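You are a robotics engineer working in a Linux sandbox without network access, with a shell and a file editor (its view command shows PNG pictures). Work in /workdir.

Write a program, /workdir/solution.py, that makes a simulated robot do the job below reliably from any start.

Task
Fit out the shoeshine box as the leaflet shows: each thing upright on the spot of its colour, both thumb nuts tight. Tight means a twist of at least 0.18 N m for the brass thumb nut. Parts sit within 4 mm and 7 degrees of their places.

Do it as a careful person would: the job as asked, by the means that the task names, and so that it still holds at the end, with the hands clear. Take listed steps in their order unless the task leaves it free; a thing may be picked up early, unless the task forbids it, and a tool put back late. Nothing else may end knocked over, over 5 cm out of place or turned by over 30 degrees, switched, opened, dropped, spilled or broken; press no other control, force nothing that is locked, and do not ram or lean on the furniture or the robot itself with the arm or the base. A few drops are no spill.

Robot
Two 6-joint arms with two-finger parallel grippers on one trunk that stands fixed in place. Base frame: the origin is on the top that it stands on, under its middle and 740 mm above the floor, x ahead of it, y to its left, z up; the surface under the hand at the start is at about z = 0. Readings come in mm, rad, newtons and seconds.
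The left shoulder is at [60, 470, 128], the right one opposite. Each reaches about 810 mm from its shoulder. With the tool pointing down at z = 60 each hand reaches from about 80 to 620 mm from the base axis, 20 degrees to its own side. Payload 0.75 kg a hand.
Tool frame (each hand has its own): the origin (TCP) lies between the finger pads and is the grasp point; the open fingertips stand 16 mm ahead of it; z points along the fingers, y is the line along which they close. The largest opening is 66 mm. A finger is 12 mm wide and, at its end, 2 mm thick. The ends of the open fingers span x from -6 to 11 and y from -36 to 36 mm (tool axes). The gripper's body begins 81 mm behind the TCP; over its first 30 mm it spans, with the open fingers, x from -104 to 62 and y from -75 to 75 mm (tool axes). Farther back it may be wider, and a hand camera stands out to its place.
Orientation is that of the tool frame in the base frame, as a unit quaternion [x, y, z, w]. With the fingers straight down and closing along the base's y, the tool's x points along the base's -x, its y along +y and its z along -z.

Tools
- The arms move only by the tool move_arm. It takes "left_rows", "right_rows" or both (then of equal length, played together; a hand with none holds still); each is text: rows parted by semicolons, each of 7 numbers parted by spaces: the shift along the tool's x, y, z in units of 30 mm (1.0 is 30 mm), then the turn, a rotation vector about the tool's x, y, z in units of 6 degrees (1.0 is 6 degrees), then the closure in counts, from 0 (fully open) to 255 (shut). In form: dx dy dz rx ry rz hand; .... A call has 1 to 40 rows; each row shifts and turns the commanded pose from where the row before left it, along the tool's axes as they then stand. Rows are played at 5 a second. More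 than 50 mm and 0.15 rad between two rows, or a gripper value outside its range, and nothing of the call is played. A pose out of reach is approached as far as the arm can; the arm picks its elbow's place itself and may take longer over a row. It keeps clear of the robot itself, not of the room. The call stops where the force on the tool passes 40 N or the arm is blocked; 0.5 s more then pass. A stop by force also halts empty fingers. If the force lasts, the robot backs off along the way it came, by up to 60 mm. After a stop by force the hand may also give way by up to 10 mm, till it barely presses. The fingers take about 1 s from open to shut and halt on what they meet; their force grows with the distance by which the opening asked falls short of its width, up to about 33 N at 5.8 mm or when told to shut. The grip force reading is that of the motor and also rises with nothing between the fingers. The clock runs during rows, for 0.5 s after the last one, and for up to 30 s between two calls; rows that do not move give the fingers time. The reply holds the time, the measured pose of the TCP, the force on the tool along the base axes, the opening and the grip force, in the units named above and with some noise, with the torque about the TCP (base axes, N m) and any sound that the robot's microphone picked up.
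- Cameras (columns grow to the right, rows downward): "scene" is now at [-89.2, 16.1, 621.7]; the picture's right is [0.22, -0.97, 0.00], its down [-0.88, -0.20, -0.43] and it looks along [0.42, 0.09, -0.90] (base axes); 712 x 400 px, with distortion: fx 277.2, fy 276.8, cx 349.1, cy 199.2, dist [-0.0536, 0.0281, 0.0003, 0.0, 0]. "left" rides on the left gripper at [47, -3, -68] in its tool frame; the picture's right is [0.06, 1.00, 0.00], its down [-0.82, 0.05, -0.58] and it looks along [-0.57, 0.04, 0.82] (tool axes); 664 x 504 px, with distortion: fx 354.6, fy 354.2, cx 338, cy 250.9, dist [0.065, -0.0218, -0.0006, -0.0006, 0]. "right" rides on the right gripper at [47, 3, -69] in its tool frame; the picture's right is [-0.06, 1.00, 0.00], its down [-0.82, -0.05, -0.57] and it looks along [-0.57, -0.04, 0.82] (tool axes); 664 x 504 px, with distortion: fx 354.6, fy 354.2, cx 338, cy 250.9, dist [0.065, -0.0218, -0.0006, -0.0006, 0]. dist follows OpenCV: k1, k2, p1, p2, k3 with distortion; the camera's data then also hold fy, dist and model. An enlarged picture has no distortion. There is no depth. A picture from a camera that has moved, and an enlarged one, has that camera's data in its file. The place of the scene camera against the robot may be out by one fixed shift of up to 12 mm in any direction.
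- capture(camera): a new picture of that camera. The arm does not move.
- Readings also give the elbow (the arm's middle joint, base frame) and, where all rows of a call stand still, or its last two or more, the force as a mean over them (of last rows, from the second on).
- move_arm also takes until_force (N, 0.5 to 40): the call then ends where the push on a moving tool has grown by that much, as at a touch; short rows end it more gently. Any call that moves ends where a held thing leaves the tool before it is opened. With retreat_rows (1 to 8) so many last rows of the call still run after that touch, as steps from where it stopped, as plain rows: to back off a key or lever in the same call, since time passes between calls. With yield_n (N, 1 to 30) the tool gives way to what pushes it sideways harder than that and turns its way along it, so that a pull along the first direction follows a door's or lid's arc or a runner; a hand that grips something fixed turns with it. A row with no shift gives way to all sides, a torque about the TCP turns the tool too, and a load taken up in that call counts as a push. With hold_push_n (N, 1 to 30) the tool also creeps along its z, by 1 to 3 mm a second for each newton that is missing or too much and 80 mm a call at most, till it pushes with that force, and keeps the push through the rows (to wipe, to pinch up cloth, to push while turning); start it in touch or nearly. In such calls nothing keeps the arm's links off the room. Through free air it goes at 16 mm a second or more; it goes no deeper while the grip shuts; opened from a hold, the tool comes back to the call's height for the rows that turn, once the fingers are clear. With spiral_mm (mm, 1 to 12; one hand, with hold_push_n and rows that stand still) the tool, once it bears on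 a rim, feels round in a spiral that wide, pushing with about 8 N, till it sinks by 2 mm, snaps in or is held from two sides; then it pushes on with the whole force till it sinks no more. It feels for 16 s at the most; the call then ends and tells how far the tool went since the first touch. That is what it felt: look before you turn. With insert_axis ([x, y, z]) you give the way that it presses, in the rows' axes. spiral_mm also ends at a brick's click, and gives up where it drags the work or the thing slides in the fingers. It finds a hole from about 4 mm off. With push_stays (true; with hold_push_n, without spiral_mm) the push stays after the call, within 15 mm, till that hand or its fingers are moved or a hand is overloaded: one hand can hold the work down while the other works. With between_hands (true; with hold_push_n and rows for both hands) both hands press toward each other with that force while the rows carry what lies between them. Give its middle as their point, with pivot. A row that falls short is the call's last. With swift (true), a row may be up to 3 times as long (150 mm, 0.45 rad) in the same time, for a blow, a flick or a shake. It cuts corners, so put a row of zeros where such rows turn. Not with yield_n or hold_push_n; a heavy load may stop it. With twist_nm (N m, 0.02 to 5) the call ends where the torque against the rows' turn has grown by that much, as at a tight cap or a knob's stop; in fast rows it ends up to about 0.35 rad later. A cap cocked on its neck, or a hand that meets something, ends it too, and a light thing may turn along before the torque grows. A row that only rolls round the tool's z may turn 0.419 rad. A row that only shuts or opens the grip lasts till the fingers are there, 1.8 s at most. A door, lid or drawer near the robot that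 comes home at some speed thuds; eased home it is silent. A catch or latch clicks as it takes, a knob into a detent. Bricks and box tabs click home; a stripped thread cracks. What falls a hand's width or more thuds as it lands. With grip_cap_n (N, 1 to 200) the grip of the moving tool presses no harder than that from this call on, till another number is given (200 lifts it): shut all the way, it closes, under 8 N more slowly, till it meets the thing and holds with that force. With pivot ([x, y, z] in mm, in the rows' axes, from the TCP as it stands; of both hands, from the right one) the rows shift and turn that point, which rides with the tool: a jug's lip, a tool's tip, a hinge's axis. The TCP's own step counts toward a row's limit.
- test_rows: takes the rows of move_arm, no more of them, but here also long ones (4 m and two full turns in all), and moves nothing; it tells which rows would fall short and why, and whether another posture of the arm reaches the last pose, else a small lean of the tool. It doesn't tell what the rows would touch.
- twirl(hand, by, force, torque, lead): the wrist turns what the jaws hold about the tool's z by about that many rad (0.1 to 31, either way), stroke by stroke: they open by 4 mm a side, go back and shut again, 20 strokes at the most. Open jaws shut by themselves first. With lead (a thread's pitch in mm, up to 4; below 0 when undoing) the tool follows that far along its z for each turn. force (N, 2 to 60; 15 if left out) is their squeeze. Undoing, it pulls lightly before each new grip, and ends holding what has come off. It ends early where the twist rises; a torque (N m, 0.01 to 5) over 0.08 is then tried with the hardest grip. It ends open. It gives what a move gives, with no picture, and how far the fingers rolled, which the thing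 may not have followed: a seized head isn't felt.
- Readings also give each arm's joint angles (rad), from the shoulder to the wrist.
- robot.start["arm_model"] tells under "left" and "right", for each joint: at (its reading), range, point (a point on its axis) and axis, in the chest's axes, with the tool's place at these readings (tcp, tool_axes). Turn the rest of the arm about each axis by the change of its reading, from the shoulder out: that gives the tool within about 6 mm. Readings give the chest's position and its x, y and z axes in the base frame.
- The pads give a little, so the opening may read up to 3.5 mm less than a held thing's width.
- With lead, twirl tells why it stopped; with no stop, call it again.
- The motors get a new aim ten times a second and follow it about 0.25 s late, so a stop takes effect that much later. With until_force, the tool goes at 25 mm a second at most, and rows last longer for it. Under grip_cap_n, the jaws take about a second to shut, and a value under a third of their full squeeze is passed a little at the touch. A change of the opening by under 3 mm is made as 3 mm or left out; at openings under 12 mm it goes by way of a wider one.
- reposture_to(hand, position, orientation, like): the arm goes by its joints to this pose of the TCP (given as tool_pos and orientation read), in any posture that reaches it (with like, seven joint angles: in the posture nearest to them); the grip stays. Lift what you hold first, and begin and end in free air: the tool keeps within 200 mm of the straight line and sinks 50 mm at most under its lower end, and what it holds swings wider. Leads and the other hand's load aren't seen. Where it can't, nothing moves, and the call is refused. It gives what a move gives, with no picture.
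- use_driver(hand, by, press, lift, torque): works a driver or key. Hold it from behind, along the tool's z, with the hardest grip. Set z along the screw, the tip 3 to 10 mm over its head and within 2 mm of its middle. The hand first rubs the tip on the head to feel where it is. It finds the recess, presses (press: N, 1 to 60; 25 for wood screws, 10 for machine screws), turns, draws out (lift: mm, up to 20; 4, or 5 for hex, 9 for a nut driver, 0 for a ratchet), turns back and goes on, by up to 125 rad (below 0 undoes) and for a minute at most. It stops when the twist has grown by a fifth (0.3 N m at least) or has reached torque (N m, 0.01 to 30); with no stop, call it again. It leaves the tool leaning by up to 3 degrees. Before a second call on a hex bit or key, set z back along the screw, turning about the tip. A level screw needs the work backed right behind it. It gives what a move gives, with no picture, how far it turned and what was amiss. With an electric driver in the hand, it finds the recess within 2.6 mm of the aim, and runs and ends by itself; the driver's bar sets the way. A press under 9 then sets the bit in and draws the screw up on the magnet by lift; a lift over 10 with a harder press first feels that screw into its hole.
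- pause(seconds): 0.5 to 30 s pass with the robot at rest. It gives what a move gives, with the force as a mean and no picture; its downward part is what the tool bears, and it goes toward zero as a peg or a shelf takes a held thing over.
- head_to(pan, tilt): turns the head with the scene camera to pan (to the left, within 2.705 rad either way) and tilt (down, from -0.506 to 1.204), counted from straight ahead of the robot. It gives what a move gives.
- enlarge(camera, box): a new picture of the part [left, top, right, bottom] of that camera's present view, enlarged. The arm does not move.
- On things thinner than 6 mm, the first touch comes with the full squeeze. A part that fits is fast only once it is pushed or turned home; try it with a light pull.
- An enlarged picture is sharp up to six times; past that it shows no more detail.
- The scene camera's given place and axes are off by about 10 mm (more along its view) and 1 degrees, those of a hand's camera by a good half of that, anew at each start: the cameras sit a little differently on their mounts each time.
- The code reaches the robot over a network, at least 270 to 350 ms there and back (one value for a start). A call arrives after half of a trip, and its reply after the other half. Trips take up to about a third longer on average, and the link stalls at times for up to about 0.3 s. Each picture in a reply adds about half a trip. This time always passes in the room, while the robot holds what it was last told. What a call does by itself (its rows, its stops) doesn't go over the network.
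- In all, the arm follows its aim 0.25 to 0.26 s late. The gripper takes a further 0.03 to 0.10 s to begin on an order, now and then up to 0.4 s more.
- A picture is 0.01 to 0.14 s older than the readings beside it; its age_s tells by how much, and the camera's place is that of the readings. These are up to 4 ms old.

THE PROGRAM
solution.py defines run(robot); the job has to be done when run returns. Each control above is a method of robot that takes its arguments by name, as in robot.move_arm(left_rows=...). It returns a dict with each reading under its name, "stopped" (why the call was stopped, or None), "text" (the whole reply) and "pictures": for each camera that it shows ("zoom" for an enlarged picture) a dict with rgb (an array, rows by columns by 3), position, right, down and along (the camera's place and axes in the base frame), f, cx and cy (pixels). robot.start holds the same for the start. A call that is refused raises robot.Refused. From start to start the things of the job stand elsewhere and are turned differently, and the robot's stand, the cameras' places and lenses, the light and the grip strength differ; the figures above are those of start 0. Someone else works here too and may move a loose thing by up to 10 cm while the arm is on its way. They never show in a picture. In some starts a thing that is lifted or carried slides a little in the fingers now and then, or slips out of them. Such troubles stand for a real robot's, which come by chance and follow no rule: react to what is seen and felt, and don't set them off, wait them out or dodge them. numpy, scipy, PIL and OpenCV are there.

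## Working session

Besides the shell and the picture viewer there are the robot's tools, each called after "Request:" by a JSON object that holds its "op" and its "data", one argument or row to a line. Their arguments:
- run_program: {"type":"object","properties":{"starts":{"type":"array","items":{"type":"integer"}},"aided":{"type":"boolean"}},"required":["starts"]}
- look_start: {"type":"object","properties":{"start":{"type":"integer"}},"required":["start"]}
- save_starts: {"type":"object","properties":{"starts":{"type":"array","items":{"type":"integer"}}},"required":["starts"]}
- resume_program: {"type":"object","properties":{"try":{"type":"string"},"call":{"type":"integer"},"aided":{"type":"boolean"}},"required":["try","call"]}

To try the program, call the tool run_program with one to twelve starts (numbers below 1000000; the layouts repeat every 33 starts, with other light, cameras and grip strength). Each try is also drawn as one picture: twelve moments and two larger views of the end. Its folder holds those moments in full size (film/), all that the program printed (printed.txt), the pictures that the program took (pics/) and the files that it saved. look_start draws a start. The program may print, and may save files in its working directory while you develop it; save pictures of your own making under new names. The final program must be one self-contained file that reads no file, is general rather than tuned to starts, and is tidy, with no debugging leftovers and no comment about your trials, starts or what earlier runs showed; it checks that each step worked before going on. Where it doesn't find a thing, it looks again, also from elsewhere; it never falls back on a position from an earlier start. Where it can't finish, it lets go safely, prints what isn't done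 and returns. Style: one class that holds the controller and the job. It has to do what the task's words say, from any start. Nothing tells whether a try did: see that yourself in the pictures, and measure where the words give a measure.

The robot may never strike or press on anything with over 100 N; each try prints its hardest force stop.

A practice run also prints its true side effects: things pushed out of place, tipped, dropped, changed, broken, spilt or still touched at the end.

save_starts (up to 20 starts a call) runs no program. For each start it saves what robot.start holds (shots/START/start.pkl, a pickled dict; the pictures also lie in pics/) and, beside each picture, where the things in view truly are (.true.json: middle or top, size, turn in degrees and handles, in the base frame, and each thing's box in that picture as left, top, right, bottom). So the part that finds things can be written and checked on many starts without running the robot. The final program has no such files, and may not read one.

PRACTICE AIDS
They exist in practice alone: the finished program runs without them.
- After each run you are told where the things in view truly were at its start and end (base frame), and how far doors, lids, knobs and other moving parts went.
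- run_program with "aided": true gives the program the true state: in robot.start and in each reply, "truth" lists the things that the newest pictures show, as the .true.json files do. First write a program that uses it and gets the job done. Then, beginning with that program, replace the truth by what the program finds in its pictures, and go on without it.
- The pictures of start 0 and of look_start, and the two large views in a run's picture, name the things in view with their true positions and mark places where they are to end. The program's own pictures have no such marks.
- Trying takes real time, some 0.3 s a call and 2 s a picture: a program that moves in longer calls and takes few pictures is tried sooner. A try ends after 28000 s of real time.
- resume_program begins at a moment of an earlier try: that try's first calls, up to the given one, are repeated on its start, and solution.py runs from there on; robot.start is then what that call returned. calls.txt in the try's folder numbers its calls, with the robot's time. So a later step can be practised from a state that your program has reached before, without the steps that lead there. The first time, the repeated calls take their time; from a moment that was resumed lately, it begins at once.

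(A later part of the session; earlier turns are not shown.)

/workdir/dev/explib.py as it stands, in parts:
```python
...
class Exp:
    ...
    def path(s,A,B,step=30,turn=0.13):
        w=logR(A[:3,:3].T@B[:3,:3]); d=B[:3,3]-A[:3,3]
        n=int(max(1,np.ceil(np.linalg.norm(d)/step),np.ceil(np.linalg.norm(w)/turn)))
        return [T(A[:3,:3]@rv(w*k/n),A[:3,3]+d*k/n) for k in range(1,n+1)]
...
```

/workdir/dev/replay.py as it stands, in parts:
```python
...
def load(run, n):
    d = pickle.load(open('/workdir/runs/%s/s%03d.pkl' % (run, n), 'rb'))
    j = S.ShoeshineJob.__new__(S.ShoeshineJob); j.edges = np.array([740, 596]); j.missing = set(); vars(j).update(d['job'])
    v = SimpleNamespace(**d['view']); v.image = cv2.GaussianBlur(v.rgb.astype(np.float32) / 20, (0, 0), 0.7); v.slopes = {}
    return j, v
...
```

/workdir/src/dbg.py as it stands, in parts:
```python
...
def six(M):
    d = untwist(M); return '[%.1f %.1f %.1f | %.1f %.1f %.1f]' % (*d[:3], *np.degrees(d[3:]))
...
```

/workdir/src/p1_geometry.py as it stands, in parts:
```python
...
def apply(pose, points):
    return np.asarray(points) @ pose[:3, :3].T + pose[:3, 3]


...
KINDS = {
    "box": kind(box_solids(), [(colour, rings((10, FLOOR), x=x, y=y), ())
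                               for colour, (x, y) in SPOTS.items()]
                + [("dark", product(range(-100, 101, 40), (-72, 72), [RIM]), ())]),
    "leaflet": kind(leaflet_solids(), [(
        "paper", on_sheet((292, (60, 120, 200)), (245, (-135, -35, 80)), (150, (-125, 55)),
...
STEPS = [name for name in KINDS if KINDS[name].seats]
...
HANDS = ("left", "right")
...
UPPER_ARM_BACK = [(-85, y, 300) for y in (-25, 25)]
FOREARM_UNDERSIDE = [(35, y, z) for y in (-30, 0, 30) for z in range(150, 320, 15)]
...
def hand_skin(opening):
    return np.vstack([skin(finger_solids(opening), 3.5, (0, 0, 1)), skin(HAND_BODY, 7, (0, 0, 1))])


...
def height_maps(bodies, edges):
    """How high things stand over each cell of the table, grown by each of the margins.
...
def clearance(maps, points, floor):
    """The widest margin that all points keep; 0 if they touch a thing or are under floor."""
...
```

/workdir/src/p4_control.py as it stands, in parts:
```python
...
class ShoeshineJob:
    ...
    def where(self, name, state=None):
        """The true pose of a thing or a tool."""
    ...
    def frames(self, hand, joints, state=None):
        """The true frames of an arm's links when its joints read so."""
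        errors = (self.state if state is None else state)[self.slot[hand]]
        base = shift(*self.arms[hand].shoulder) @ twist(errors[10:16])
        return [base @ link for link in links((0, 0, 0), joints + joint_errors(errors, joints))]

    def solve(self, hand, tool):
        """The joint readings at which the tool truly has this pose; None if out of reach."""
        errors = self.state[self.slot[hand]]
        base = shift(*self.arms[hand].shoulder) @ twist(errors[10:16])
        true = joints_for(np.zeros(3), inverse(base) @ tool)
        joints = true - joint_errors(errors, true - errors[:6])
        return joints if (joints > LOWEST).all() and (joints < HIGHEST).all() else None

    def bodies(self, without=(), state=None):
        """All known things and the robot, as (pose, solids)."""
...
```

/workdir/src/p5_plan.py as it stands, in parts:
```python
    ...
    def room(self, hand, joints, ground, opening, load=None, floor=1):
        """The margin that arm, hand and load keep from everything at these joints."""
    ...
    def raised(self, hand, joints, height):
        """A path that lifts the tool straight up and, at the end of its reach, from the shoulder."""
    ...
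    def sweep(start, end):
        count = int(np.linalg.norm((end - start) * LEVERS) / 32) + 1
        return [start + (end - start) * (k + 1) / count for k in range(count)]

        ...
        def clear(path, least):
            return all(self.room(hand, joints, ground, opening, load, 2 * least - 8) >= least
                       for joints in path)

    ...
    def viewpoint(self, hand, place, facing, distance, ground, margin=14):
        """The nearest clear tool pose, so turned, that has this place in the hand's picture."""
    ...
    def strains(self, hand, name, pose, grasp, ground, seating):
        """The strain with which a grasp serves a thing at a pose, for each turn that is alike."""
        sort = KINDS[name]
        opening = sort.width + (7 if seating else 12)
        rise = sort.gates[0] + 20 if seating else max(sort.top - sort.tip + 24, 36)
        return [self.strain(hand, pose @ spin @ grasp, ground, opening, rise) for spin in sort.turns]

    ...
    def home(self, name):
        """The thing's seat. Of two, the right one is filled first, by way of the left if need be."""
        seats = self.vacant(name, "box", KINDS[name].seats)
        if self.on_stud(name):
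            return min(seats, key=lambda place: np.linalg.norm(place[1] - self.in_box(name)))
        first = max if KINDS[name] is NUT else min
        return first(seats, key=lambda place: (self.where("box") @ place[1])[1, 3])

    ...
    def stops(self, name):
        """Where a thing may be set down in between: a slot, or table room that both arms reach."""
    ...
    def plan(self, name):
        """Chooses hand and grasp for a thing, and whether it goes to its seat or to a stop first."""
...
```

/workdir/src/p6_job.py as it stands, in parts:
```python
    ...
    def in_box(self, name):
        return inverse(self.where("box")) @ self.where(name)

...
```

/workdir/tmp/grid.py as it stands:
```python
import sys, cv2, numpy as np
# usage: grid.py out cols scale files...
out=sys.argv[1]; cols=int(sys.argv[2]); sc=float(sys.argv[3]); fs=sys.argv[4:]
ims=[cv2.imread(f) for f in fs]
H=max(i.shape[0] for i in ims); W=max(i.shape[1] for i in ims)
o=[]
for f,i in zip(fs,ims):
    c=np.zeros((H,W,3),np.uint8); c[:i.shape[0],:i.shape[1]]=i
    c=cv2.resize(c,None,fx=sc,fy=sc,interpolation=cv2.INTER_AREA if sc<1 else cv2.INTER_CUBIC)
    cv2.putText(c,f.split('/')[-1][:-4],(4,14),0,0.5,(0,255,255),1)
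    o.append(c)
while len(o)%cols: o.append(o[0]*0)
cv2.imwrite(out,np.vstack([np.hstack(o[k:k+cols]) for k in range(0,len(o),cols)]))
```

```bash
cd /workdir; for r in 032_start14 032_start25; do echo "=== $r"; cat runs/$r/printed.txt | sort | uniq -c; grep -nE "PLAN nut|STOPOVER nut|DONE (bar|nut)|TROUBLE|RECOVER" runs/$r/log.txt | tail -8 | cut -c1-200; ls runs/$r | grep pkl | tail -3; done; echo; grep -nE "PLAN|TROUBLE|RECOVER" runs/032_start1/log.txt | head -30 | cut -c1-170; cat dev/plan_all.py
```

```text
=== 032_start14
      1 Stopped, as too many attempts have failed. Not done: nut 1, footrest
      8 no hand can bring the nut 1 to its place
      1 the black jar is not where it was
543:RECOVER 660
544:RECOVER 662
545:RECOVER 663
546:RECOVER 664
547:RECOVER 665
548:RECOVER 666
549:RECOVER 667
550:RECOVER 668
s667.pkl
s668.pkl
s669.pkl
=== 032_start25
      1 Stopped, as too many attempts have failed. Not done: nut 1, nut 2, footrest
      7 no hand can bring the nut 1 to its place
402:STOPOVER nut 1 [169.6 -58.9 0.0 | -0.0 0.0 59.9]
403:RECOVER 508
404:RECOVER 510
405:RECOVER 511
406:RECOVER 512
407:RECOVER 513
408:RECOVER 514
409:RECOVER 515
s514.pkl
s515.pkl
s516.pkl

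45:== 39 t89 PLAN long divider left cost 1.3 direct True grasp [-1.9 0.0 40.8 | 0.0 160.5 0.0]
75:== 78 t185 PLAN short divider 1 left cost 3.8 direct False grasp [-32.1 0.0 40.0 | 0.0 170.3 0.0]
134:== 135 t328 PLAN short divider 1 right cost 1.6 direct True grasp [-28.6 0.0 41.0 | 0.0 150.8 0.0]
193:== 191 t471 PLAN short divider 2 left cost 2.0 direct True grasp [-38.4 0.0 38.8 | 0.0 180.0 0.0]
194:TROUBLE 192 the left hand has no clear way
195:RECOVER 192
196:== 193 t479 PLAN short divider 2 left cost 2.4 direct True grasp [-29.4 0.0 38.8 | 0.0 180.0 0.0]
197:TROUBLE 193 the left hand has no clear way
198:RECOVER 193
199:== 194 t479 PLAN short divider 2 left cost 2.4 direct False grasp [-20.4 0.0 38.8 | 0.0 180.0 0.0]
200:TROUBLE 194 the left hand has no clear way
201:RECOVER 194
202:== 195 t479 PLAN short divider 2 left cost 2.5 direct False grasp [-17.0 0.0 38.7 | -0.0 -167.4 -0.0]
230:TROUBLE 225 the left hand has no clear way
231:RECOVER 225
232:== 227 t554 PLAN short divider 2 left cost 0.9 direct True grasp [-32.1 0.0 40.0 | 0.0 170.3 0.0]
291:== 281 t685 PLAN brush right cost 9.0 direct True grasp [-2.6 9.8 66.8 | 128.3 -98.5 29.4]
314:== 317 t773 PLAN white bottle right cost 8.9 direct True grasp [10.1 0.0 68.8 | -0.0 -154.2 -0.0]
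337:== 356 t856 PLAN blue bottle right cost 0.2 direct True grasp [3.1 1.8 69.8 | -46.6 173.9 0.0]
360:== 394 t938 PLAN green jar right cost 4.5 direct True grasp [3.6 -6.2 58.7 | -133.2 76.9 47.1]
383:== 430 t1026 PLAN red jar right cost 1.7 direct True grasp [-1.3 -1.3 58.8 | -61.9 149.4 10.6]
406:== 465 t1102 PLAN black jar right cost 2.6 direct True grasp [1.8 3.1 56.8 | -90.0 155.9 0.0]
416:TROUBLE 481 the black jar cannot be set down as it is held
417:RECOVER 481
432:== 506 t1193 PLAN black jar right cost 4.1 direct True grasp [1.8 3.1 56.8 | -90.0 155.9 0.0]
440:TROUBLE 519 the black jar cannot be set down as it is held
441:RECOVER 519
451:== 536 t1258 PLAN black jar right cost 5.6 direct True grasp [2.5 2.5 56.8 | -68.9 166.3 0.0]
474:== 575 t1352 PLAN bar right cost 1.3 direct True grasp [-61.9 0.0 20.8 | 0.0 160.5 0.0]
538:== 636 t1498 PLAN nut 1 left cost 1.1 direct True grasp [0.1 -0.3 19.8 | 90.0 155.9 -0.0]
import sys; sys.path.insert(0,'/workdir/dev')
from colstat import *
import time
D=pickle.load(open('/workdir/dev/set.pkl','rb'))
def job(s):
    d=D[s]; j,v=setup(d); j.missing=set(PLAINEST_FIRST)-set(d['T']); T=d['T']
    j.state[:]=0
    if (inverse(T['holder'])@T['long divider'])[1,3]<0: j.things['holder'].pose=T['holder']@turn(z=np.pi)
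    for n,seat in IN_HOLDER.items(): j.note(n,'holder',seat,FIRM)
    j.state[j.slot['scene']]=d['cam']; j.find_edges(v); j.state[:]=0
    for h in HANDS:
        p=j.arms[h].shoulder+(250,-20*np.sign(j.arms[h].shoulder[1]),160); j.arms[h].joints=j.solve(h,shift(*p)@j.facing(h,p))
    return j
if __name__=='__main__':
  for s in map(int,sys.argv[1:]):
    j=job(s); out=[]; t=time.time()
    for step in STEPS:
        txt=''
        for k in range(3):
            p=min((j.plan(n) for n in STEPS if KINDS[n] is KINDS[step] and n not in j.done),key=lambda p:p.cost); n=p.name
            if p.cost==np.inf: txt+='FAIL'; j.note(n,*j.home(n),FIRM); break
            txt+='%s%d'%(p.hand[0].upper(),round(np.degrees(np.pi-tilt_of(p.grasp))))+('' if KINDS[n].round else '@%d'%p.grasp[0,3])+(('(%.1f)'%p.cost if p.cost>2 else '') if p.direct else '>')
            j.note(n,*min(p.places,key=lambda q:q[2])[:2],FIRM)
            if p.direct: break
        j.done.append(n); out.append(txt)
    print(s,j.edges,' '.join(out),'%.0fs'%(time.time()-t),flush=True)
```

```bash
cd /workdir; cat > dev/d1.py <<'E'
import sys; sys.path.insert(0,'/workdir/dev')
from replay import *
for run,n in (('032_start14',669),('032_start25',516)):
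    j,v=load(run,n); name='nut 1'; sort=KINDS[name]
    print(run,'edges',j.edges,'missing',j.missing,'done',j.done[-3:])
    for t in ('nut 1','nut 2','box','footrest','holder','leaflet'): print('  ',t,j.things[t].parent,six(j.where(t)))
    ground=height_maps(j.bodies((name,*HANDS)),j.edges); home=j.home(name); print('home',six(j.where('box')@home[1]))
    for hand in HANDS:
        print(hand,'take',[round(min(j.strains(hand,name,j.where(name),g,ground,False)),1) for g in sort.grasps])
        print(hand,'put ',[round(min(j.strains(hand,name,j.where('box')@home[1],g,ground,True)),1) for g in sort.grasps])
    print([six(p[1]) for p in j.stops(name)])
E
python dev/d1.py
```

```text
032_start14 edges [744 604] missing set() done ['black jar', 'bar', 'nut 2']
   nut 1 None [176.3 -453.0 0.0 | -0.0 -0.0 -0.0]
   nut 2 box [317.4 81.7 134.4 | 0.1 -0.2 15.9]
   box None [319.4 -44.0 -0.2 | -0.0 -0.0 -89.1]
   footrest None [483.4 291.4 0.0 | 0.0 -0.0 -56.3]
   holder None [327.1 228.4 -0.1 | 0.0 -0.1 -83.8]
   leaflet None [515.5 -26.9 0.0 | -0.4 0.4 179.6]
home [321.4 -169.9 133.9 | -0.0 -0.0 -89.1]
left take [inf, inf, inf, inf, inf, inf, inf]
left put  [inf, inf, inf, inf, inf, inf, np.float64(25.8)]
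right take [inf, inf, inf, inf, inf, inf, inf]
right put  [np.float64(1.0), np.float64(0.7), np.float64(0.6), np.float64(0.6), np.float64(0.8), np.float64(1.0), np.float64(1.5)]
['[130.0 0.0 0.0 | 0.0 0.0 0.0]', '[170.0 -40.0 0.0 | 0.0 0.0 0.0]', '[170.0 40.0 0.0 | 0.0 0.0 0.0]', '[110.0 -60.0 0.0 | 0.0 0.0 0.0]', '[110.0 60.0 0.0 | 0.0 0.0 0.0]', '[150.0 -100.0 0.0 | 0.0 0.0 0.0]']
032_start25 edges [756 600] missing set() done ['red jar', 'black jar', 'bar']
   nut 1 None [169.6 -58.9 0.0 | -0.0 0.0 59.9]
   nut 2 None [479.0 -194.3 0.0 | 0.0 -0.0 0.0]
   box None [354.8 -20.2 -0.2 | 0.0 0.0 -91.0]
   footrest None [434.8 243.2 0.0 | 0.0 -0.1 99.8]
   holder None [133.4 197.7 0.0 | 0.1 0.0 -90.6]
   leaflet None [534.2 -28.9 0.0 | 0.3 -0.4 -179.6]
home [357.0 105.7 133.9 | 0.0 0.0 -91.0]
left take [np.float64(0.6), np.float64(0.3), np.float64(0.2), np.float64(0.1), np.float64(0.2), np.float64(0.6), np.float64(1.1)]
left put  [inf, inf, inf, inf, inf, inf, inf]
right take [np.float64(0.4), np.float64(0.1), np.float64(0.0), np.float64(0.1), np.float64(0.3), np.float64(0.7), np.float64(1.2)]
right put  [inf, inf, inf, inf, inf, inf, inf]
['[130.0 0.0 0.0 | 0.0 0.0 0.0]', '[190.0 0.0 0.0 | 0.0 0.0 0.0]', '[110.0 -60.0 0.0 | 0.0 0.0 0.0]', '[110.0 60.0 0.0 | 0.0 0.0 0.0]', '[170.0 -60.0 0.0 | 0.0 0.0 0.0]', '[170.0 60.0 0.0 | 0.0 0.0 0.0]']
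```

```bash
cd /workdir; cat > dev/d1.py <<'E'
import sys; sys.path.insert(0,'/workdir/dev')
from replay import *
j,v=load('032_start25',516); name='nut 1'; sort=KINDS[name]
ground=height_maps(j.bodies((name,*HANDS)),j.edges); home=j.home(name); pose=j.where('box')@home[1]
for n in STEPS: print(n, j.things[n].parent, six(j.in_box(n)))
g=sort.grasps[2]
for sp in sort.turns[::2]:
    tool=pose@sp@g; low=j.solve('left',tool)
    if low is None: print('unreach'); continue
    up,fo,t=j.frames('left',low)
    print(low, [clearance(ground,p,1) for p in (apply(up,UPPER_ARM_BACK),apply(fo,FOREARM_UNDERSIDE),apply(t,hand_skin(36)))])
E
python dev/d1.py; ls runs/032_start14/*.jpg | head -30; grep -n "nut 1" runs/032_start14/log.txt | head
```

```text
long divider box [1.1 0.4 11.1 | 0.2 -0.1 -0.1]
short divider 1 box [-39.7 0.2 13.9 | 0.9 -1.8 90.8]
short divider 2 box [39.0 -0.4 11.3 | 0.0 0.4 -90.1]
brush box [78.8 35.8 12.5 | 0.4 -0.2 74.9]
white bottle box [-1.9 36.9 12.2 | 0.6 0.0 105.2]
blue bottle box [-79.4 36.6 12.0 | 0.1 -0.1 60.1]
green jar box [78.6 -34.1 12.4 | 1.2 -0.6 44.8]
red jar box [-0.8 -35.5 12.7 | 0.1 0.2 150.2]
black jar box [-77.9 -34.0 10.2 | 0.9 0.6 150.1]
bar box [0.3 -0.8 123.8 | -1.1 -3.1 -180.0]
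nut 1 None [41.9 -184.5 0.2 | -0.1 -0.0 150.9]
nut 2 None [171.9 127.2 0.4 | -0.0 -0.0 91.0]
footrest None [-264.8 75.4 0.1 | -0.1 0.1 -169.2]
[-0.9   0.6   1.06  0.04  1.5   0.65] [40, 40, 0]
[-0.9   0.6   1.06  0.04  1.5   0.12] [40, 40, 0]
[-0.9   0.6   1.06  0.04  1.5  -0.4 ] [40, 40, 0]
[-0.9   0.6   1.06  0.04  1.5  -0.92] [40, 40, 0]
[-0.9   0.6   1.06  0.04  1.5  -1.45] [40, 40, 0]
[-0.9   0.6   1.06  0.04  1.5  -1.97] [40, 40, 0]
[-0.9   0.6   1.07  0.04  1.5  -2.49] [40, 40, 0]
unreach
[-0.9   0.6   1.07  0.04  1.5   2.74] [40, 40, 0]
[-0.9   0.6   1.07  0.04  1.5   2.22] [40, 40, 0]
[-0.9   0.6   1.06  0.04  1.5   1.69] [40, 40, 0]
[-0.9   0.6   1.06  0.04  1.5   1.17] [40, 40, 0]
runs/032_start14/v004_scene.jpg
runs/032_start14/v005_scene.jpg
runs/032_start14/v006_scene.jpg
runs/032_start14/v007_scene.jpg
runs/032_start14/v008_scene.jpg
runs/032_start14/v009_scene.jpg
runs/032_start14/v010_scene.jpg
runs/032_start14/v011_scene.jpg
runs/032_start14/v012_scene.jpg
runs/032_start14/v013_scene.jpg
runs/032_start14/v014_scene.jpg
runs/032_start14/v015_scene.jpg
runs/032_start14/v016_scene.jpg
runs/032_start14/v017_scene.jpg
runs/032_start14/v018_scene.jpg
runs/032_start14/v019_scene.jpg
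runs/032_start14/v021_right.jpg
runs/032_start14/v023_right.jpg
runs/032_start14/v025_right.jpg
runs/032_start14/v027_right.jpg
runs/032_start14/v029_right.jpg
runs/032_start14/v031_right.jpg
runs/032_start14/v034_left.jpg
runs/032_start14/v036_left.jpg
runs/032_start14/v038_left.jpg
runs/032_start14/v040_left.jpg
runs/032_start14/v042_left.jpg
runs/032_start14/v044_scene.jpg
runs/032_start14/v045_scene.jpg
runs/032_start14/v047_left.jpg
23:   16 scene seeks nut 1: 0.79@192,-452 0.43@156,-28 0.30@584,-380
24:   17 scene sees nut 1: True  0.98 n56 s1.0   OFF 12.9 -1.8 0.0
551:VERDICT t1586 long div 1.4/0, short div 1 1.2/0, short div 2 1.6/0, brush 1.8, white 2.8, blue 1.2, green 3.0, red 2.3, black 2.3, bar 1.0/0, nut 1 344.8!!, nut 2 0.2, footrest 395.9/32!!
```

```bash
cd /workdir; sed -n '/PLAN bar/,/PLAN nut/p' runs/032_start25/log.txt | cut -c1-220 | tail -22; tail -1 runs/032_start25/log.txt; grep -h "DONE \(bar\|long\|short\|foot\)" runs/032_*/log.txt runs/030_*/log.txt runs/031_*/log.txt
```

```text
  in hand [60.6 0.0 6.7 | -44.3 0.2 -174.1] opening 31.0
   459 left sees box: True  0.99 n53 s0.6   OFF 6.0 -1.1 -0.7 yaw 0.0
   460 scene sees box: True  0.94 n750 s0.3   OFF 5.9 -1.2 -0.7 yaw 0.0
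   460 scene sees bar: True  0.85 n288 s4.9 [-4.0 -0.1 -0.2 | 0.9 -0.2 -0.1] // 0.85 n286 s1.9 [-4.2 -0.3 -0.4 | 0.8 -0.5 0.2]  OFF 5.7 -1.1 -0.2 yaw -0.1
  463 align 2.8/0.0(1) 1.4/-1.8(-0) 0.5/-1.1(2)
   464 left sees bar: True  0.89 n159 s1.0  // 0.90 n162 s0.9 [2.1 0.3 0.2 | 0.1 0.3 -0.2] // 0.89 n166 s0.5 [3.3 0.3 0.2 | -0.0 0.4 -0.2]  OFF 6.2 -1.0 -0.1 yaw -0.2
  in hand [64.7 0.1 6.6 | -44.7 -1.1 -174.2] opening 31.0
   464 left sees box: True  0.99 n80 s1.9 [0.1 0.2 -0.4 | -0.0 0.0 -0.0]  OFF 6.1 -1.3 -0.7 yaw 0.0
   465 scene sees box: True  0.93 n790 s0.5   OFF 6.0 -1.3 -0.7 yaw 0.0
   465 scene sees bar: True  1.00 n293 s1.7 [0.2 0.1 -0.1 | 0.0 -0.1 -0.1]  OFF 6.0 -1.0 0.3 yaw -0.2
  467 shuffle 0.5/-0.9 f [0.6, 0.6, 0.8]
   468 left sees bar: True  0.90 n161 s0.6   OFF 5.3 -0.8 -0.1 yaw 0.0
  in hand [64.6 0.0 6.6 | -44.8 -1.2 -174.2] opening 31.0
   468 left sees box: True  0.99 n68 s0.6   OFF 6.1 -1.4 -0.7 yaw -0.0
   469 scene sees box: True  0.93 n724 s0.9   OFF 6.0 -1.3 -0.7 yaw 0.0
   469 scene sees bar: True  0.98 n293 s0.6   OFF 6.2 -0.9 -0.0 yaw 0.0
  470 shuffle 0.9/2.2 f [0.9, -0.6, 2.6]
  473 lower True 0.9/4.2(3) 1.2/1.4(3) 1.2/1.4(7) 1.3/1.4(12) f [-0.5, 3.2, 12.2]
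  474 opening 40.0 -> 40.0 force 0.1
   477 left sees bar: True  0.94 n208 s2.5 [0.6 1.0 0.4 | 2.2 -1.5 0.3]  OFF 4.6 -0.8 1.1 yaw 0.0
DONE bar [0.3 -0.8 1.8 | -1.1 -3.1 -180.0]
== 478 t1131 PLAN nut 1 right cost 19.8 direct False grasp [0.3 0.1 19.8 | -23.5 178.5 0.0]
VERDICT t1210 long div 1.7/0, short div 1 1.5/0, short div 2 1.9/0, brush 1.1, white 3.6, blue 2.9, green 1.1, red 2.0, black 2.0, bar 1.4/0, nut 1 190.5!!, nut 2 242.8!!, footrest 305.2/169!!
DONE long divider [-0.7 -0.6 -1.1 | 0.0 0.7 180.0]
DONE short divider 1 [-1.7 -0.4 -0.5 | 0.7 0.5 179.9]
DONE short divider 2 [-1.4 0.2 0.9 | -1.3 0.8 -179.6]
DONE bar [1.5 -0.3 -0.5 | -0.3 0.2 0.1]
DONE footrest [0.5 0.2 0.7 | -0.0 0.1 0.1]
DONE long divider [1.0 0.6 -0.4 | 0.3 -0.0 -0.0]
DONE short divider 1 [1.2 1.0 -0.4 | 0.4 0.1 0.0]
DONE short divider 2 [1.0 0.4 -0.5 | -0.2 -0.6 0.2]
DONE bar [-0.6 0.6 0.1 | 0.3 -0.3 180.0]
DONE long divider [-0.1 0.0 -0.9 | 0.3 -0.0 -0.0]
DONE short divider 2 [0.4 0.8 -1.3 | 0.3 -0.6 -0.2]
DONE short divider 1 [1.0 0.2 -0.1 | -0.4 -0.4 0.2]
DONE bar [1.3 0.9 -0.0 | -0.2 -1.0 -179.8]
DONE long divider [0.4 0.5 -0.7 | 0.3 0.1 0.1]
DONE short divider 1 [-0.3 -0.0 0.7 | -0.6 -1.7 0.8]
DONE short divider 2 [1.6 -0.6 -1.3 | 0.4 0.3 -0.2]
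DONE bar [0.1 1.2 -0.8 | 0.2 0.6 -180.0]
DONE footrest [0.1 0.9 0.8 | 0.2 0.1 0.4]
DONE long divider [1.0 0.3 -0.9 | 0.2 -0.0 -0.1]
DONE short divider 2 [-0.4 -0.1 -0.8 | -0.2 -0.3 179.9]
DONE short divider 1 [0.3 0.8 1.9 | -0.6 -1.7 0.8]
DONE bar [0.3 -0.8 1.8 | -1.1 -3.1 -180.0]
DONE long divider [-1.3 -0.7 -0.6 | -0.0 0.3 179.9]
DONE short divider 2 [0.3 -0.0 -0.9 | -0.2 -0.4 -180.0]
DONE long divider [0.8 -0.1 -0.9 | 0.2 -0.0 -0.1]
DONE short divider 1 [0.2 -0.1 0.4 | 0.5 -0.8 -179.9]
DONE long divider [-0.0 0.6 -0.5 | 0.1 0.4 180.0]
DONE short divider 1 [0.6 0.5 0.2 | -1.3 0.8 -179.4]
DONE short divider 2 [0.3 0.1 0.6 | -1.7 0.8 -179.5]
DONE bar [-0.8 -0.7 -0.6 | -0.3 -0.1 -179.8]
DONE footrest [-0.4 -0.1 0.9 | -0.3 -0.0 0.1]
DONE bar [-1.3 0.2 0.0 | -0.6 0.2 -179.6]
DONE footrest [-0.3 0.5 0.7 | 0.5 0.1 0.1]
DONE bar [0.0 0.6 -0.2 | 0.2 -0.7 -180.0]
DONE footrest [0.2 0.3 0.6 | 0.3 0.1 0.4]grep: runs/031_*/log.txt: No such file or directory
```

View /workdir/runs/032_start14/v017_scene.jpg

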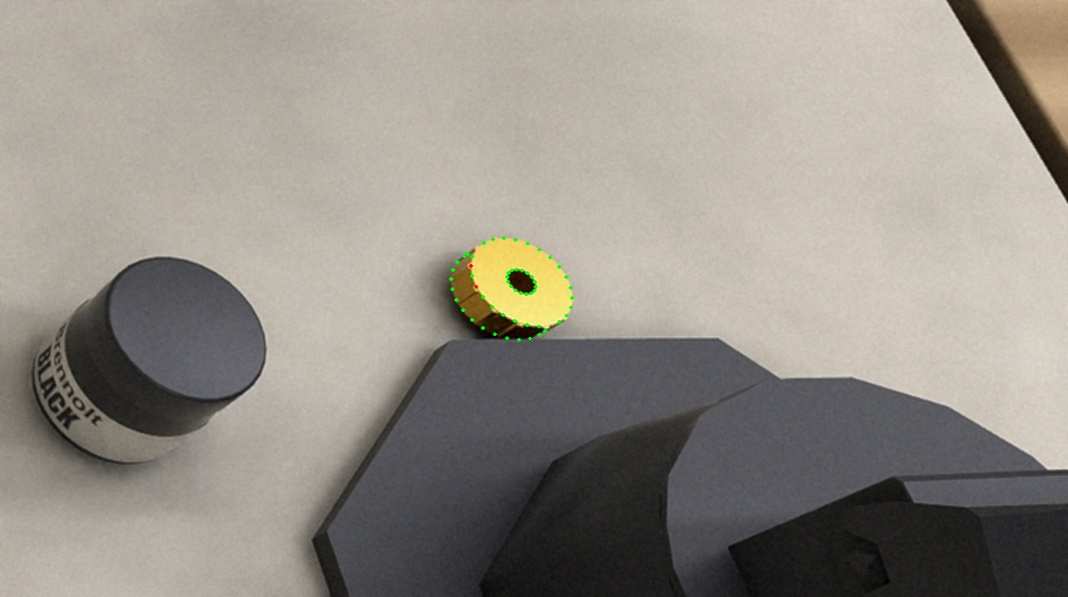

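```bash
cd /workdir; cat > dev/d2.py <<'E'
import sys; sys.path.insert(0,'/workdir/dev')
from replay import *
j,_=load('032_start14',669); j0,v=load('032_start14',17)
j0.state[j0.slot['scene']]=j.state[j.slot['scene']]
eye=j0.eye(v)
def back(px,z):
    p=(np.array(px)+.5)/1.5-.5; r=eye[:3,:3]@np.r_[(p-v.centre)/v.focal,1]; return eye[:3,3]+r*(z-eye[2,3])/r[2]
print(j.arms['right'].shoulder, 'nut top', back((521,281),16), j.where('nut 1')[:3,3])
for z in (8,10,12,16):
    print(z,[back(p,z)[:2]-j.arms['right'].shoulder[:2] for p in ((449,341),(717,339),(327,540),(342,596))])
print('foot',[back(p,0)[:2]-j.arms['right'].shoulder[:2] for p in ((441,344),(312,538),(331,596))])
E
python dev/d2.py; python tmp/grid.py tmp/g.jpg 1 1 runs/032_start14/v004_scene.jpg
```

```text
[  59.9 -470.   128. ] nut top [ 176.45 -453.19   16.  ] [ 176.3  -452.98    0.01]
8 [array([99.75, 41.43]), array([100.02, -43.68]), array([ 37.14, 101.54]), array([ 20.65, 102.76])]
10 [array([98.95, 42.88]), array([ 99.23, -41.95]), array([ 36.55, 102.79]), array([ 20.12, 104.  ])]
12 [array([98.16, 44.33]), array([ 98.44, -40.22]), array([ 35.97, 104.04]), array([ 19.59, 105.25])]
16 [array([96.58, 47.23]), array([ 96.85, -36.76]), array([ 34.8 , 106.53]), array([ 18.53, 107.74])]
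foot [array([101.91,  38.58]), array([ 40.1 , 100.89]), array([ 22.78, 101.07])]
```

View /workdir/runs/032_start14/v004_scene.jpg

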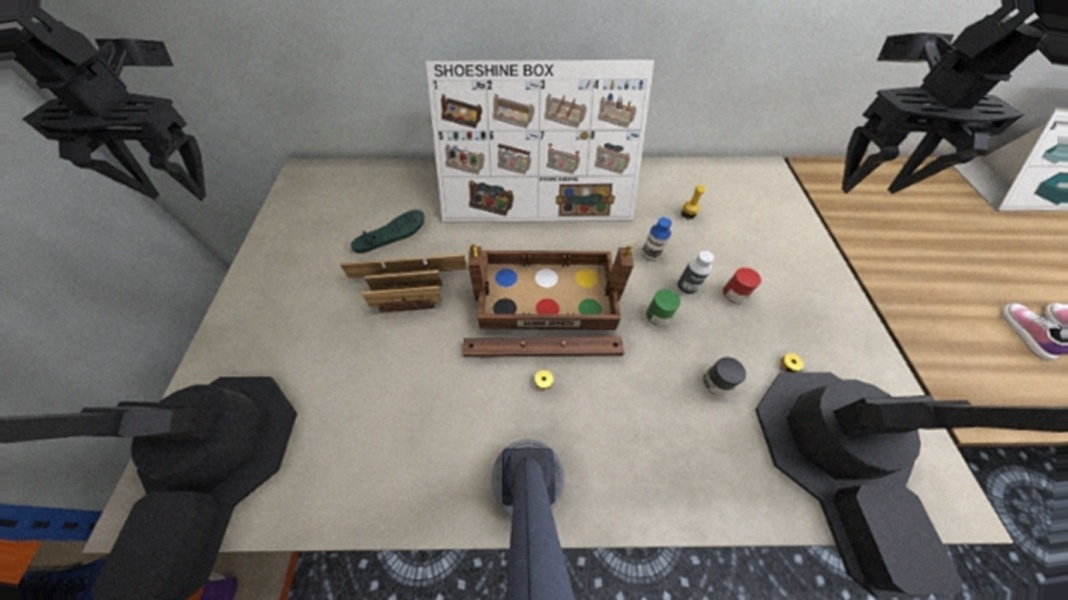

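```bash
cd /workdir; grep -nE "PLAN|TROUBLE|move_arm|DONE|STOPOVER" runs/032_start31/log.txt | cut -c1-330 | head -40
```

```text
47:== 44 t97 PLAN long divider left cost 0.5 direct True grasp [0.9 0.0 40.0 | 0.0 170.3 0.0]
76:DONE long divider [0.8 -0.1 -0.9 | 0.2 -0.0 -0.1]
77:== 78 t178 PLAN short divider 1 left cost 0.9 direct True grasp [41.1 -0.0 40.0 | -179.4 0.0 15.3]
118:DONE short divider 1 [0.2 -0.1 0.4 | 0.5 -0.8 -179.9]
119:== 117 t275 PLAN short divider 2 left cost 15.4 direct True grasp [46.6 -0.0 41.0 | -174.2 0.0 45.4]
121:120 move_arm  None left hand out of reach, approached as far as the arm can: row 4 (row 4: the arm would meet the robot's body; short by 4.0 mm and 0.0 rad)
122:TROUBLE 121 the left arm was held up on its way
126:== 127 t303 PLAN short divider 2 left cost 19.2 direct True grasp [43.9 -0.0 40.8 | -177.4 0.0 30.5]
128:130 move_arm  None left hand out of reach, approached as far as the arm can: row 4 (row 4: the arm would meet the robot's body; short by 6.0 mm and 0.0 rad)
129:TROUBLE 131 the left arm was held up on its way
133:== 137 t330 PLAN short divider 2 left cost 19.6 direct False grasp [49.1 -0.0 40.7 | -169.7 0.0 60.0]
135:140 move_arm  None left hand out of reach, approached as far as the arm can: row 5 (row 5: the arm would meet the robot's body; short by 8.0 mm and 0.0 rad)
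136:TROUBLE 141 the left arm was held up on its way
140:== 147 t358 PLAN short divider 2 left cost 20.1 direct True grasp [46.6 -0.0 41.0 | -174.2 0.0 45.4]
142:150 move_arm  None left hand out of reach, approached as far as the arm can: row 4 (row 4: the arm would meet the robot's body; short by 6.0 mm and 0.0 rad)
143:TROUBLE 151 the left arm was held up on its way
147:== 157 t385 PLAN short divider 2 left cost 19.8 direct True grasp [41.1 -0.0 40.0 | -179.4 0.0 15.3]
151:165 move_arm  None left hand out of reach, approached as far as the arm can: row 2 (row 2: the arm would meet the robot's body; short by 4.0 mm and 0.0 rad)
153:TROUBLE 165 the fingers met something at the short divider 2
157:== 171 t421 PLAN short divider 2 left cost 20.5 direct True grasp [43.9 -0.0 40.8 | -177.4 0.0 30.5]
159:174 move_arm  None left hand out of reach, approached as far as the arm can: row 4 (row 4: the arm would meet the robot's body; short by 6.0 mm and 0.0 rad)
160:TROUBLE 175 the left arm was held up on its way
164:== 181 t447 PLAN short divider 2 left cost 21.1 direct False grasp [49.1 -0.0 40.7 | -169.7 0.0 60.0]
166:184 move_arm  None left hand out of reach, approached as far as the arm can: row 5 (row 5: the arm would meet the robot's body; short by 10.0 mm and 0.0 rad)
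167:TROUBLE 185 the left arm was held up on its way
171:== 191 t476 PLAN short divider 2 left cost 21.3 direct True grasp [46.6 -0.0 41.0 | -174.2 0.0 45.4]
173:194 move_arm  None left hand out of reach, approached as far as the arm can: row 4 (row 4: the arm would meet the robot's body; short by 6.0 mm and 0.0 rad)
174:TROUBLE 195 the left arm was held up on its way
```

```bash
cd /workdir; sed -n '186,232p;406,418p' runs/032_start1/log.txt | cut -c1-200; ls runs/032_start1 | grep -E "s(19[0-5]|22[0-7]|48[01]|479).pkl"
```

```text
   183 scene sees box: True  0.93 n649 s0.5   OFF 3.5 -5.8 -0.6 yaw -0.6
   183 scene sees short divider 1: None    OFF 4.9 -6.0 -0.3 yaw -0.4
  184 shuffle 1.5/5.2 f [1.7, 0.9, 2.8]
  186 lower True 1.5/7.2(3) 1.7/2.6(2) 1.6/0.0(2) f [1.3, 1.3, 2.3]
  187 opening 13.0 -> 13.6 force 0.1
   190 right sees short divider 1: True  0.92 n92 s0.5   OFF 4.2 -5.7 0.5 yaw -0.7
DONE short divider 1 [-1.7 -0.4 -0.5 | 0.7 0.5 179.9]
== 191 t471 PLAN short divider 2 left cost 2.0 direct True grasp [-38.4 0.0 38.8 | 0.0 180.0 0.0]
TROUBLE 192 the left hand has no clear way
RECOVER 192
== 193 t479 PLAN short divider 2 left cost 2.4 direct True grasp [-29.4 0.0 38.8 | 0.0 180.0 0.0]
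TROUBLE 193 the left hand has no clear way
RECOVER 193
== 194 t479 PLAN short divider 2 left cost 2.4 direct False grasp [-20.4 0.0 38.8 | 0.0 180.0 0.0]
TROUBLE 194 the left hand has no clear way
RECOVER 194
== 195 t479 PLAN short divider 2 left cost 2.5 direct False grasp [-17.0 0.0 38.7 | -0.0 -167.4 -0.0]
   197 left sees short divider 2: True  1.00 n61 s1.2   OFF 6.1 -4.3 0.1 yaw -0.6
   199 left sees short divider 2: True  1.00 n61 s0.8   OFF 6.5 -4.2 0.2 yaw -0.7
  201 align 1.8/0.3(3) 0.4/0.7(2)
  206 lower True 0.4/29.7(2) 0.5/17.5(2) 0.4/6.4(3) 0.4/2.4(3) 0.6/1.2(2) 0.2/-0.8(3) f [0.1, -1.0, 3.1]
  207 opening 0.0 -> 3.8 force 32.2
   209 left sees short divider 2: True  0.98 n108 s0.3   OFF 6.6 -5.1 0.3 yaw -0.9
  in hand [-24.5 -0.0 22.6 | -0.5 13.2 -0.1] opening 3.8
   211 left sees short divider 2: True  0.99 n107 s0.5   OFF 6.9 -5.1 -0.6 yaw -0.7
  in hand [-24.4 -0.1 22.9 | -0.5 13.5 -0.1] opening 3.8
   211 left sees holder: True  0.81 n309 s0.4  // 0.81 n309 s0.2 [0.2 0.2 0.0 | -0.0 -0.0 0.1]  OFF 6.6 -4.7 0.0 yaw -0.6
   212 scene sees holder: True  0.93 n612 s1.5 [-0.5 0.7 0.0 | -0.0 0.0 0.0]  OFF 6.4 -4.3 0.0 yaw -0.5
   212 scene sees short divider 2: True  1.00 n104 s1.1   OFF 6.4 -4.2 -0.7 yaw -0.6
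  214 align 1.4/1.2(3) 0.8/-0.5(2)
   215 left sees short divider 2: True  0.97 n101 s0.2   OFF 6.5 -4.5 -0.8 yaw -0.4
  in hand [-23.7 -0.1 22.9 | -0.7 12.9 -0.2] opening 3.8
   215 left sees holder: True  0.92 n286 s0.7   OFF 6.4 -4.3 0.0 yaw -0.6
   216 scene sees holder: True  0.89 n580 s0.8  // 0.90 n578 s0.5 [-0.2 0.4 -0.2 | -0.0 -0.0 -0.0]  OFF 6.3 -4.2 0.0 yaw -0.6
   216 scene sees short divider 2: True  0.98 n107 s0.8   OFF 6.4 -4.5 -0.8 yaw -0.4
  218 shuffle 0.6/-0.7 f [0.3, -1.5, 2.5]
   219 left sees short divider 2: True  0.97 n88 s0.2   OFF 5.5 -4.4 -0.9 yaw -0.5
  in hand [-23.8 -0.1 23.0 | -0.6 12.9 -0.2] opening 3.8
   219 left sees holder: True  0.87 n319 s2.1 [-0.1 -0.9 -0.1 | -0.0 -0.0 -0.0] // 0.87 n325 s0.7 [-0.1 -0.9 -0.1 | -0.0 0.0 -0.0]  OFF 5.6 -4.5 0.0 yaw -0.6
   220 scene sees holder: True  0.87 n567 s0.6  // 0.88 n565 s0.5 [0.0 0.3 -0.1 | -0.0 -0.0 -0.1]  OFF 5.6 -4.5 0.0 yaw -0.6
   220 scene sees short divider 2: True  0.98 n72 s0.8   OFF 6.6 -4.4 -0.8 yaw -0.4
  221 shuffle 0.4/-0.3 f [0.6, 0.3, 1.6]
  223 lower True 0.4/1.7(2) 0.3/0.5(2) 0.6/-0.4(12) f [-0.7, 0.3, 11.5]
  224 opening 13.0 -> 13.6 force 0.2
TROUBLE 225 the left hand has no clear way
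RECOVER 225
== 227 t554 PLAN short divider 2 left cost 0.9 direct True grasp [-32.1 0.0 40.0 | 0.0 170.3 0.0]
== 465 t1102 PLAN black jar right cost 2.6 direct True grasp [1.8 3.1 56.8 | -90.0 155.9 0.0]
   468 right sees black jar: True  0.79 n56 s2.9 [-0.1 1.3 0.7 | -0.1 0.0 0.0] // 0.79 n57 s2.9 [-0.1 1.3 0.7 | -0.1 0.0 0.3]  OFF 1.1 -3.9 -0.1
   470 right sees black jar: True  0.80 n71 s3.5 [-0.7 -0.3 1.2 | -0.0 -0.0 0.0] // 0.82 n71 s3.4 [-0.7 -0.3 1.2 | -0.0 0.0 -0.0]  OFF 0.4 -4.3 0.8
  472 align 5.7/4.8(3) 0.3/0.1(1)
  476 lower True 0.3/22.7(1) 0.1/11.6(3) 0.1/3.7(3) 0.4/1.5(2) 0.4/0.1(2) f [-0.9, 0.4, 2.4]
  477 opening 0.0 -> 44.1 force 32.8
   479 right sees black jar: False  0.59 n86 s1.7 [1.6 1.0 -0.3 | 0.4 -2.4 0.0] // 0.58 n77 s2.2 [5.2 6.8 -1.6 | 6.5 -6.1 -0.0] // 0.62 n75 s0.9 [4.6 7.3 -1.4 | 7.5 -5.6 -0.1]  OFF 1.1 -4.9 0.3
   480 scene sees black jar: True  1.00 n12 s3.4 [2.2 -1.9 21.9 | -1.9 0.7 -0.0]  OFF 3.8 -5.4 22.1
   481 right sees black jar: False  0.27 n151 s4.3 [-3.3 0.6 5.3 | -12.7 6.6 -1.4]  OFF 2.9 -5.2 22.3
  in hand [-2.7 1.4 18.9 | 1.4 -1.8 59.8] opening 44.1
TROUBLE 481 the black jar cannot be set down as it is held
RECOVER 481
   485 right sees black jar: False  0.38 n135 s4.0 [-3.0 1.1 4.2 | -11.0 5.9 -0.3] // 0.38 n139 s3.6 [-2.9 1.2 3.1 | -13.3 6.6 0.2] // 0.29 n46 s4.1 [2.3 8.4 -22.7 | 12.5 -9.3 0.7]  OFF 4.3 -7.9 21.7
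s190.pkl
s191.pkl
s193.pkl
s194.pkl
s195.pkl
s220.pkl
s227.pkl
s479.pkl
s480.pkl
s481.pkl
```

```bash
cd /workdir; cat > dev/d1.py <<'E'
import sys; sys.path.insert(0,'/workdir/dev')
from replay import *
j,v=load('032_start1',193); name='short divider 2'; hand='left'
j.failures.clear()
p=j.plan(name); print(p.hand,p.cost,six(p.grasp)); print(j.edges, six(j.where('holder')), six(j.where(name)))
place = apply(j.where(name), (0, 0, KINDS[name].top / 2)); ground=j.ground(hand)
facing=j.where(name)@p.grasp; facing[:3,3]=0
tool=j.viewpoint(hand,place,facing,190,ground); print(six(tool)); goal=j.solve(hand,tool); print('goal',goal,'now',j.arms[hand].joints)
for jj in (j.arms[hand].joints,goal):
    for h in (0, 30, 60, 100, 140, 190, 250):
        path=j.raised(hand,jj,h); print(h,path[-1],[j.room(hand,q,ground,66) for q in path])
print([j.room(hand,q,ground,66) for q in j.sweep(j.arms[hand].joints,goal)])
for q in j.sweep(j.arms[hand].joints,goal):
    up,fo,t=j.frames(hand,q); print(q,t[:3,3],[clearance(ground,p,1) for p in (apply(up,UPPER_ARM_BACK),apply(fo,FOREARM_UNDERSIDE),apply(t,hand_skin(66)))])
E
python dev/d1.py; python tmp/grid.py tmp/g.jpg 2 0.75 runs/032_start1/v{468_right,470_right,479_right,480_scene}.jpg
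```

```text
left 2.043831191790487 [-38.4 0.0 38.8 | 0.0 180.0 0.0]
[752 588] [220.5 297.6 0.0 | -0.0 -0.0 -59.6] [190.3 279.9 12.0 | -0.0 -0.0 -59.6]Traceback (most recent call last):
  File "/workdir/dev/d1.py", line 8, in <module>
    tool=j.viewpoint(hand,place,facing,190,ground); print(six(tool)); goal=j.solve(hand,tool); print('goal',goal,'now',j.arms[hand].joints)
                                                          ~~~^^^^^^
  File "/workdir/solution.py", line 1751, in six
    d = untwist(M); return '[%.1f %.1f %.1f | %.1f %.1f %.1f]' % (*d[:3], *np.degrees(d[3:]))
  File "/workdir/solution.py", line 43, in untwist
    return np.r_[pose[:3, 3], Rotation.from_matrix(pose[:3, :3]).as_rotvec()]
                 ~~~~^^^^^^^
TypeError: 'NoneType' object is not subscriptable
```

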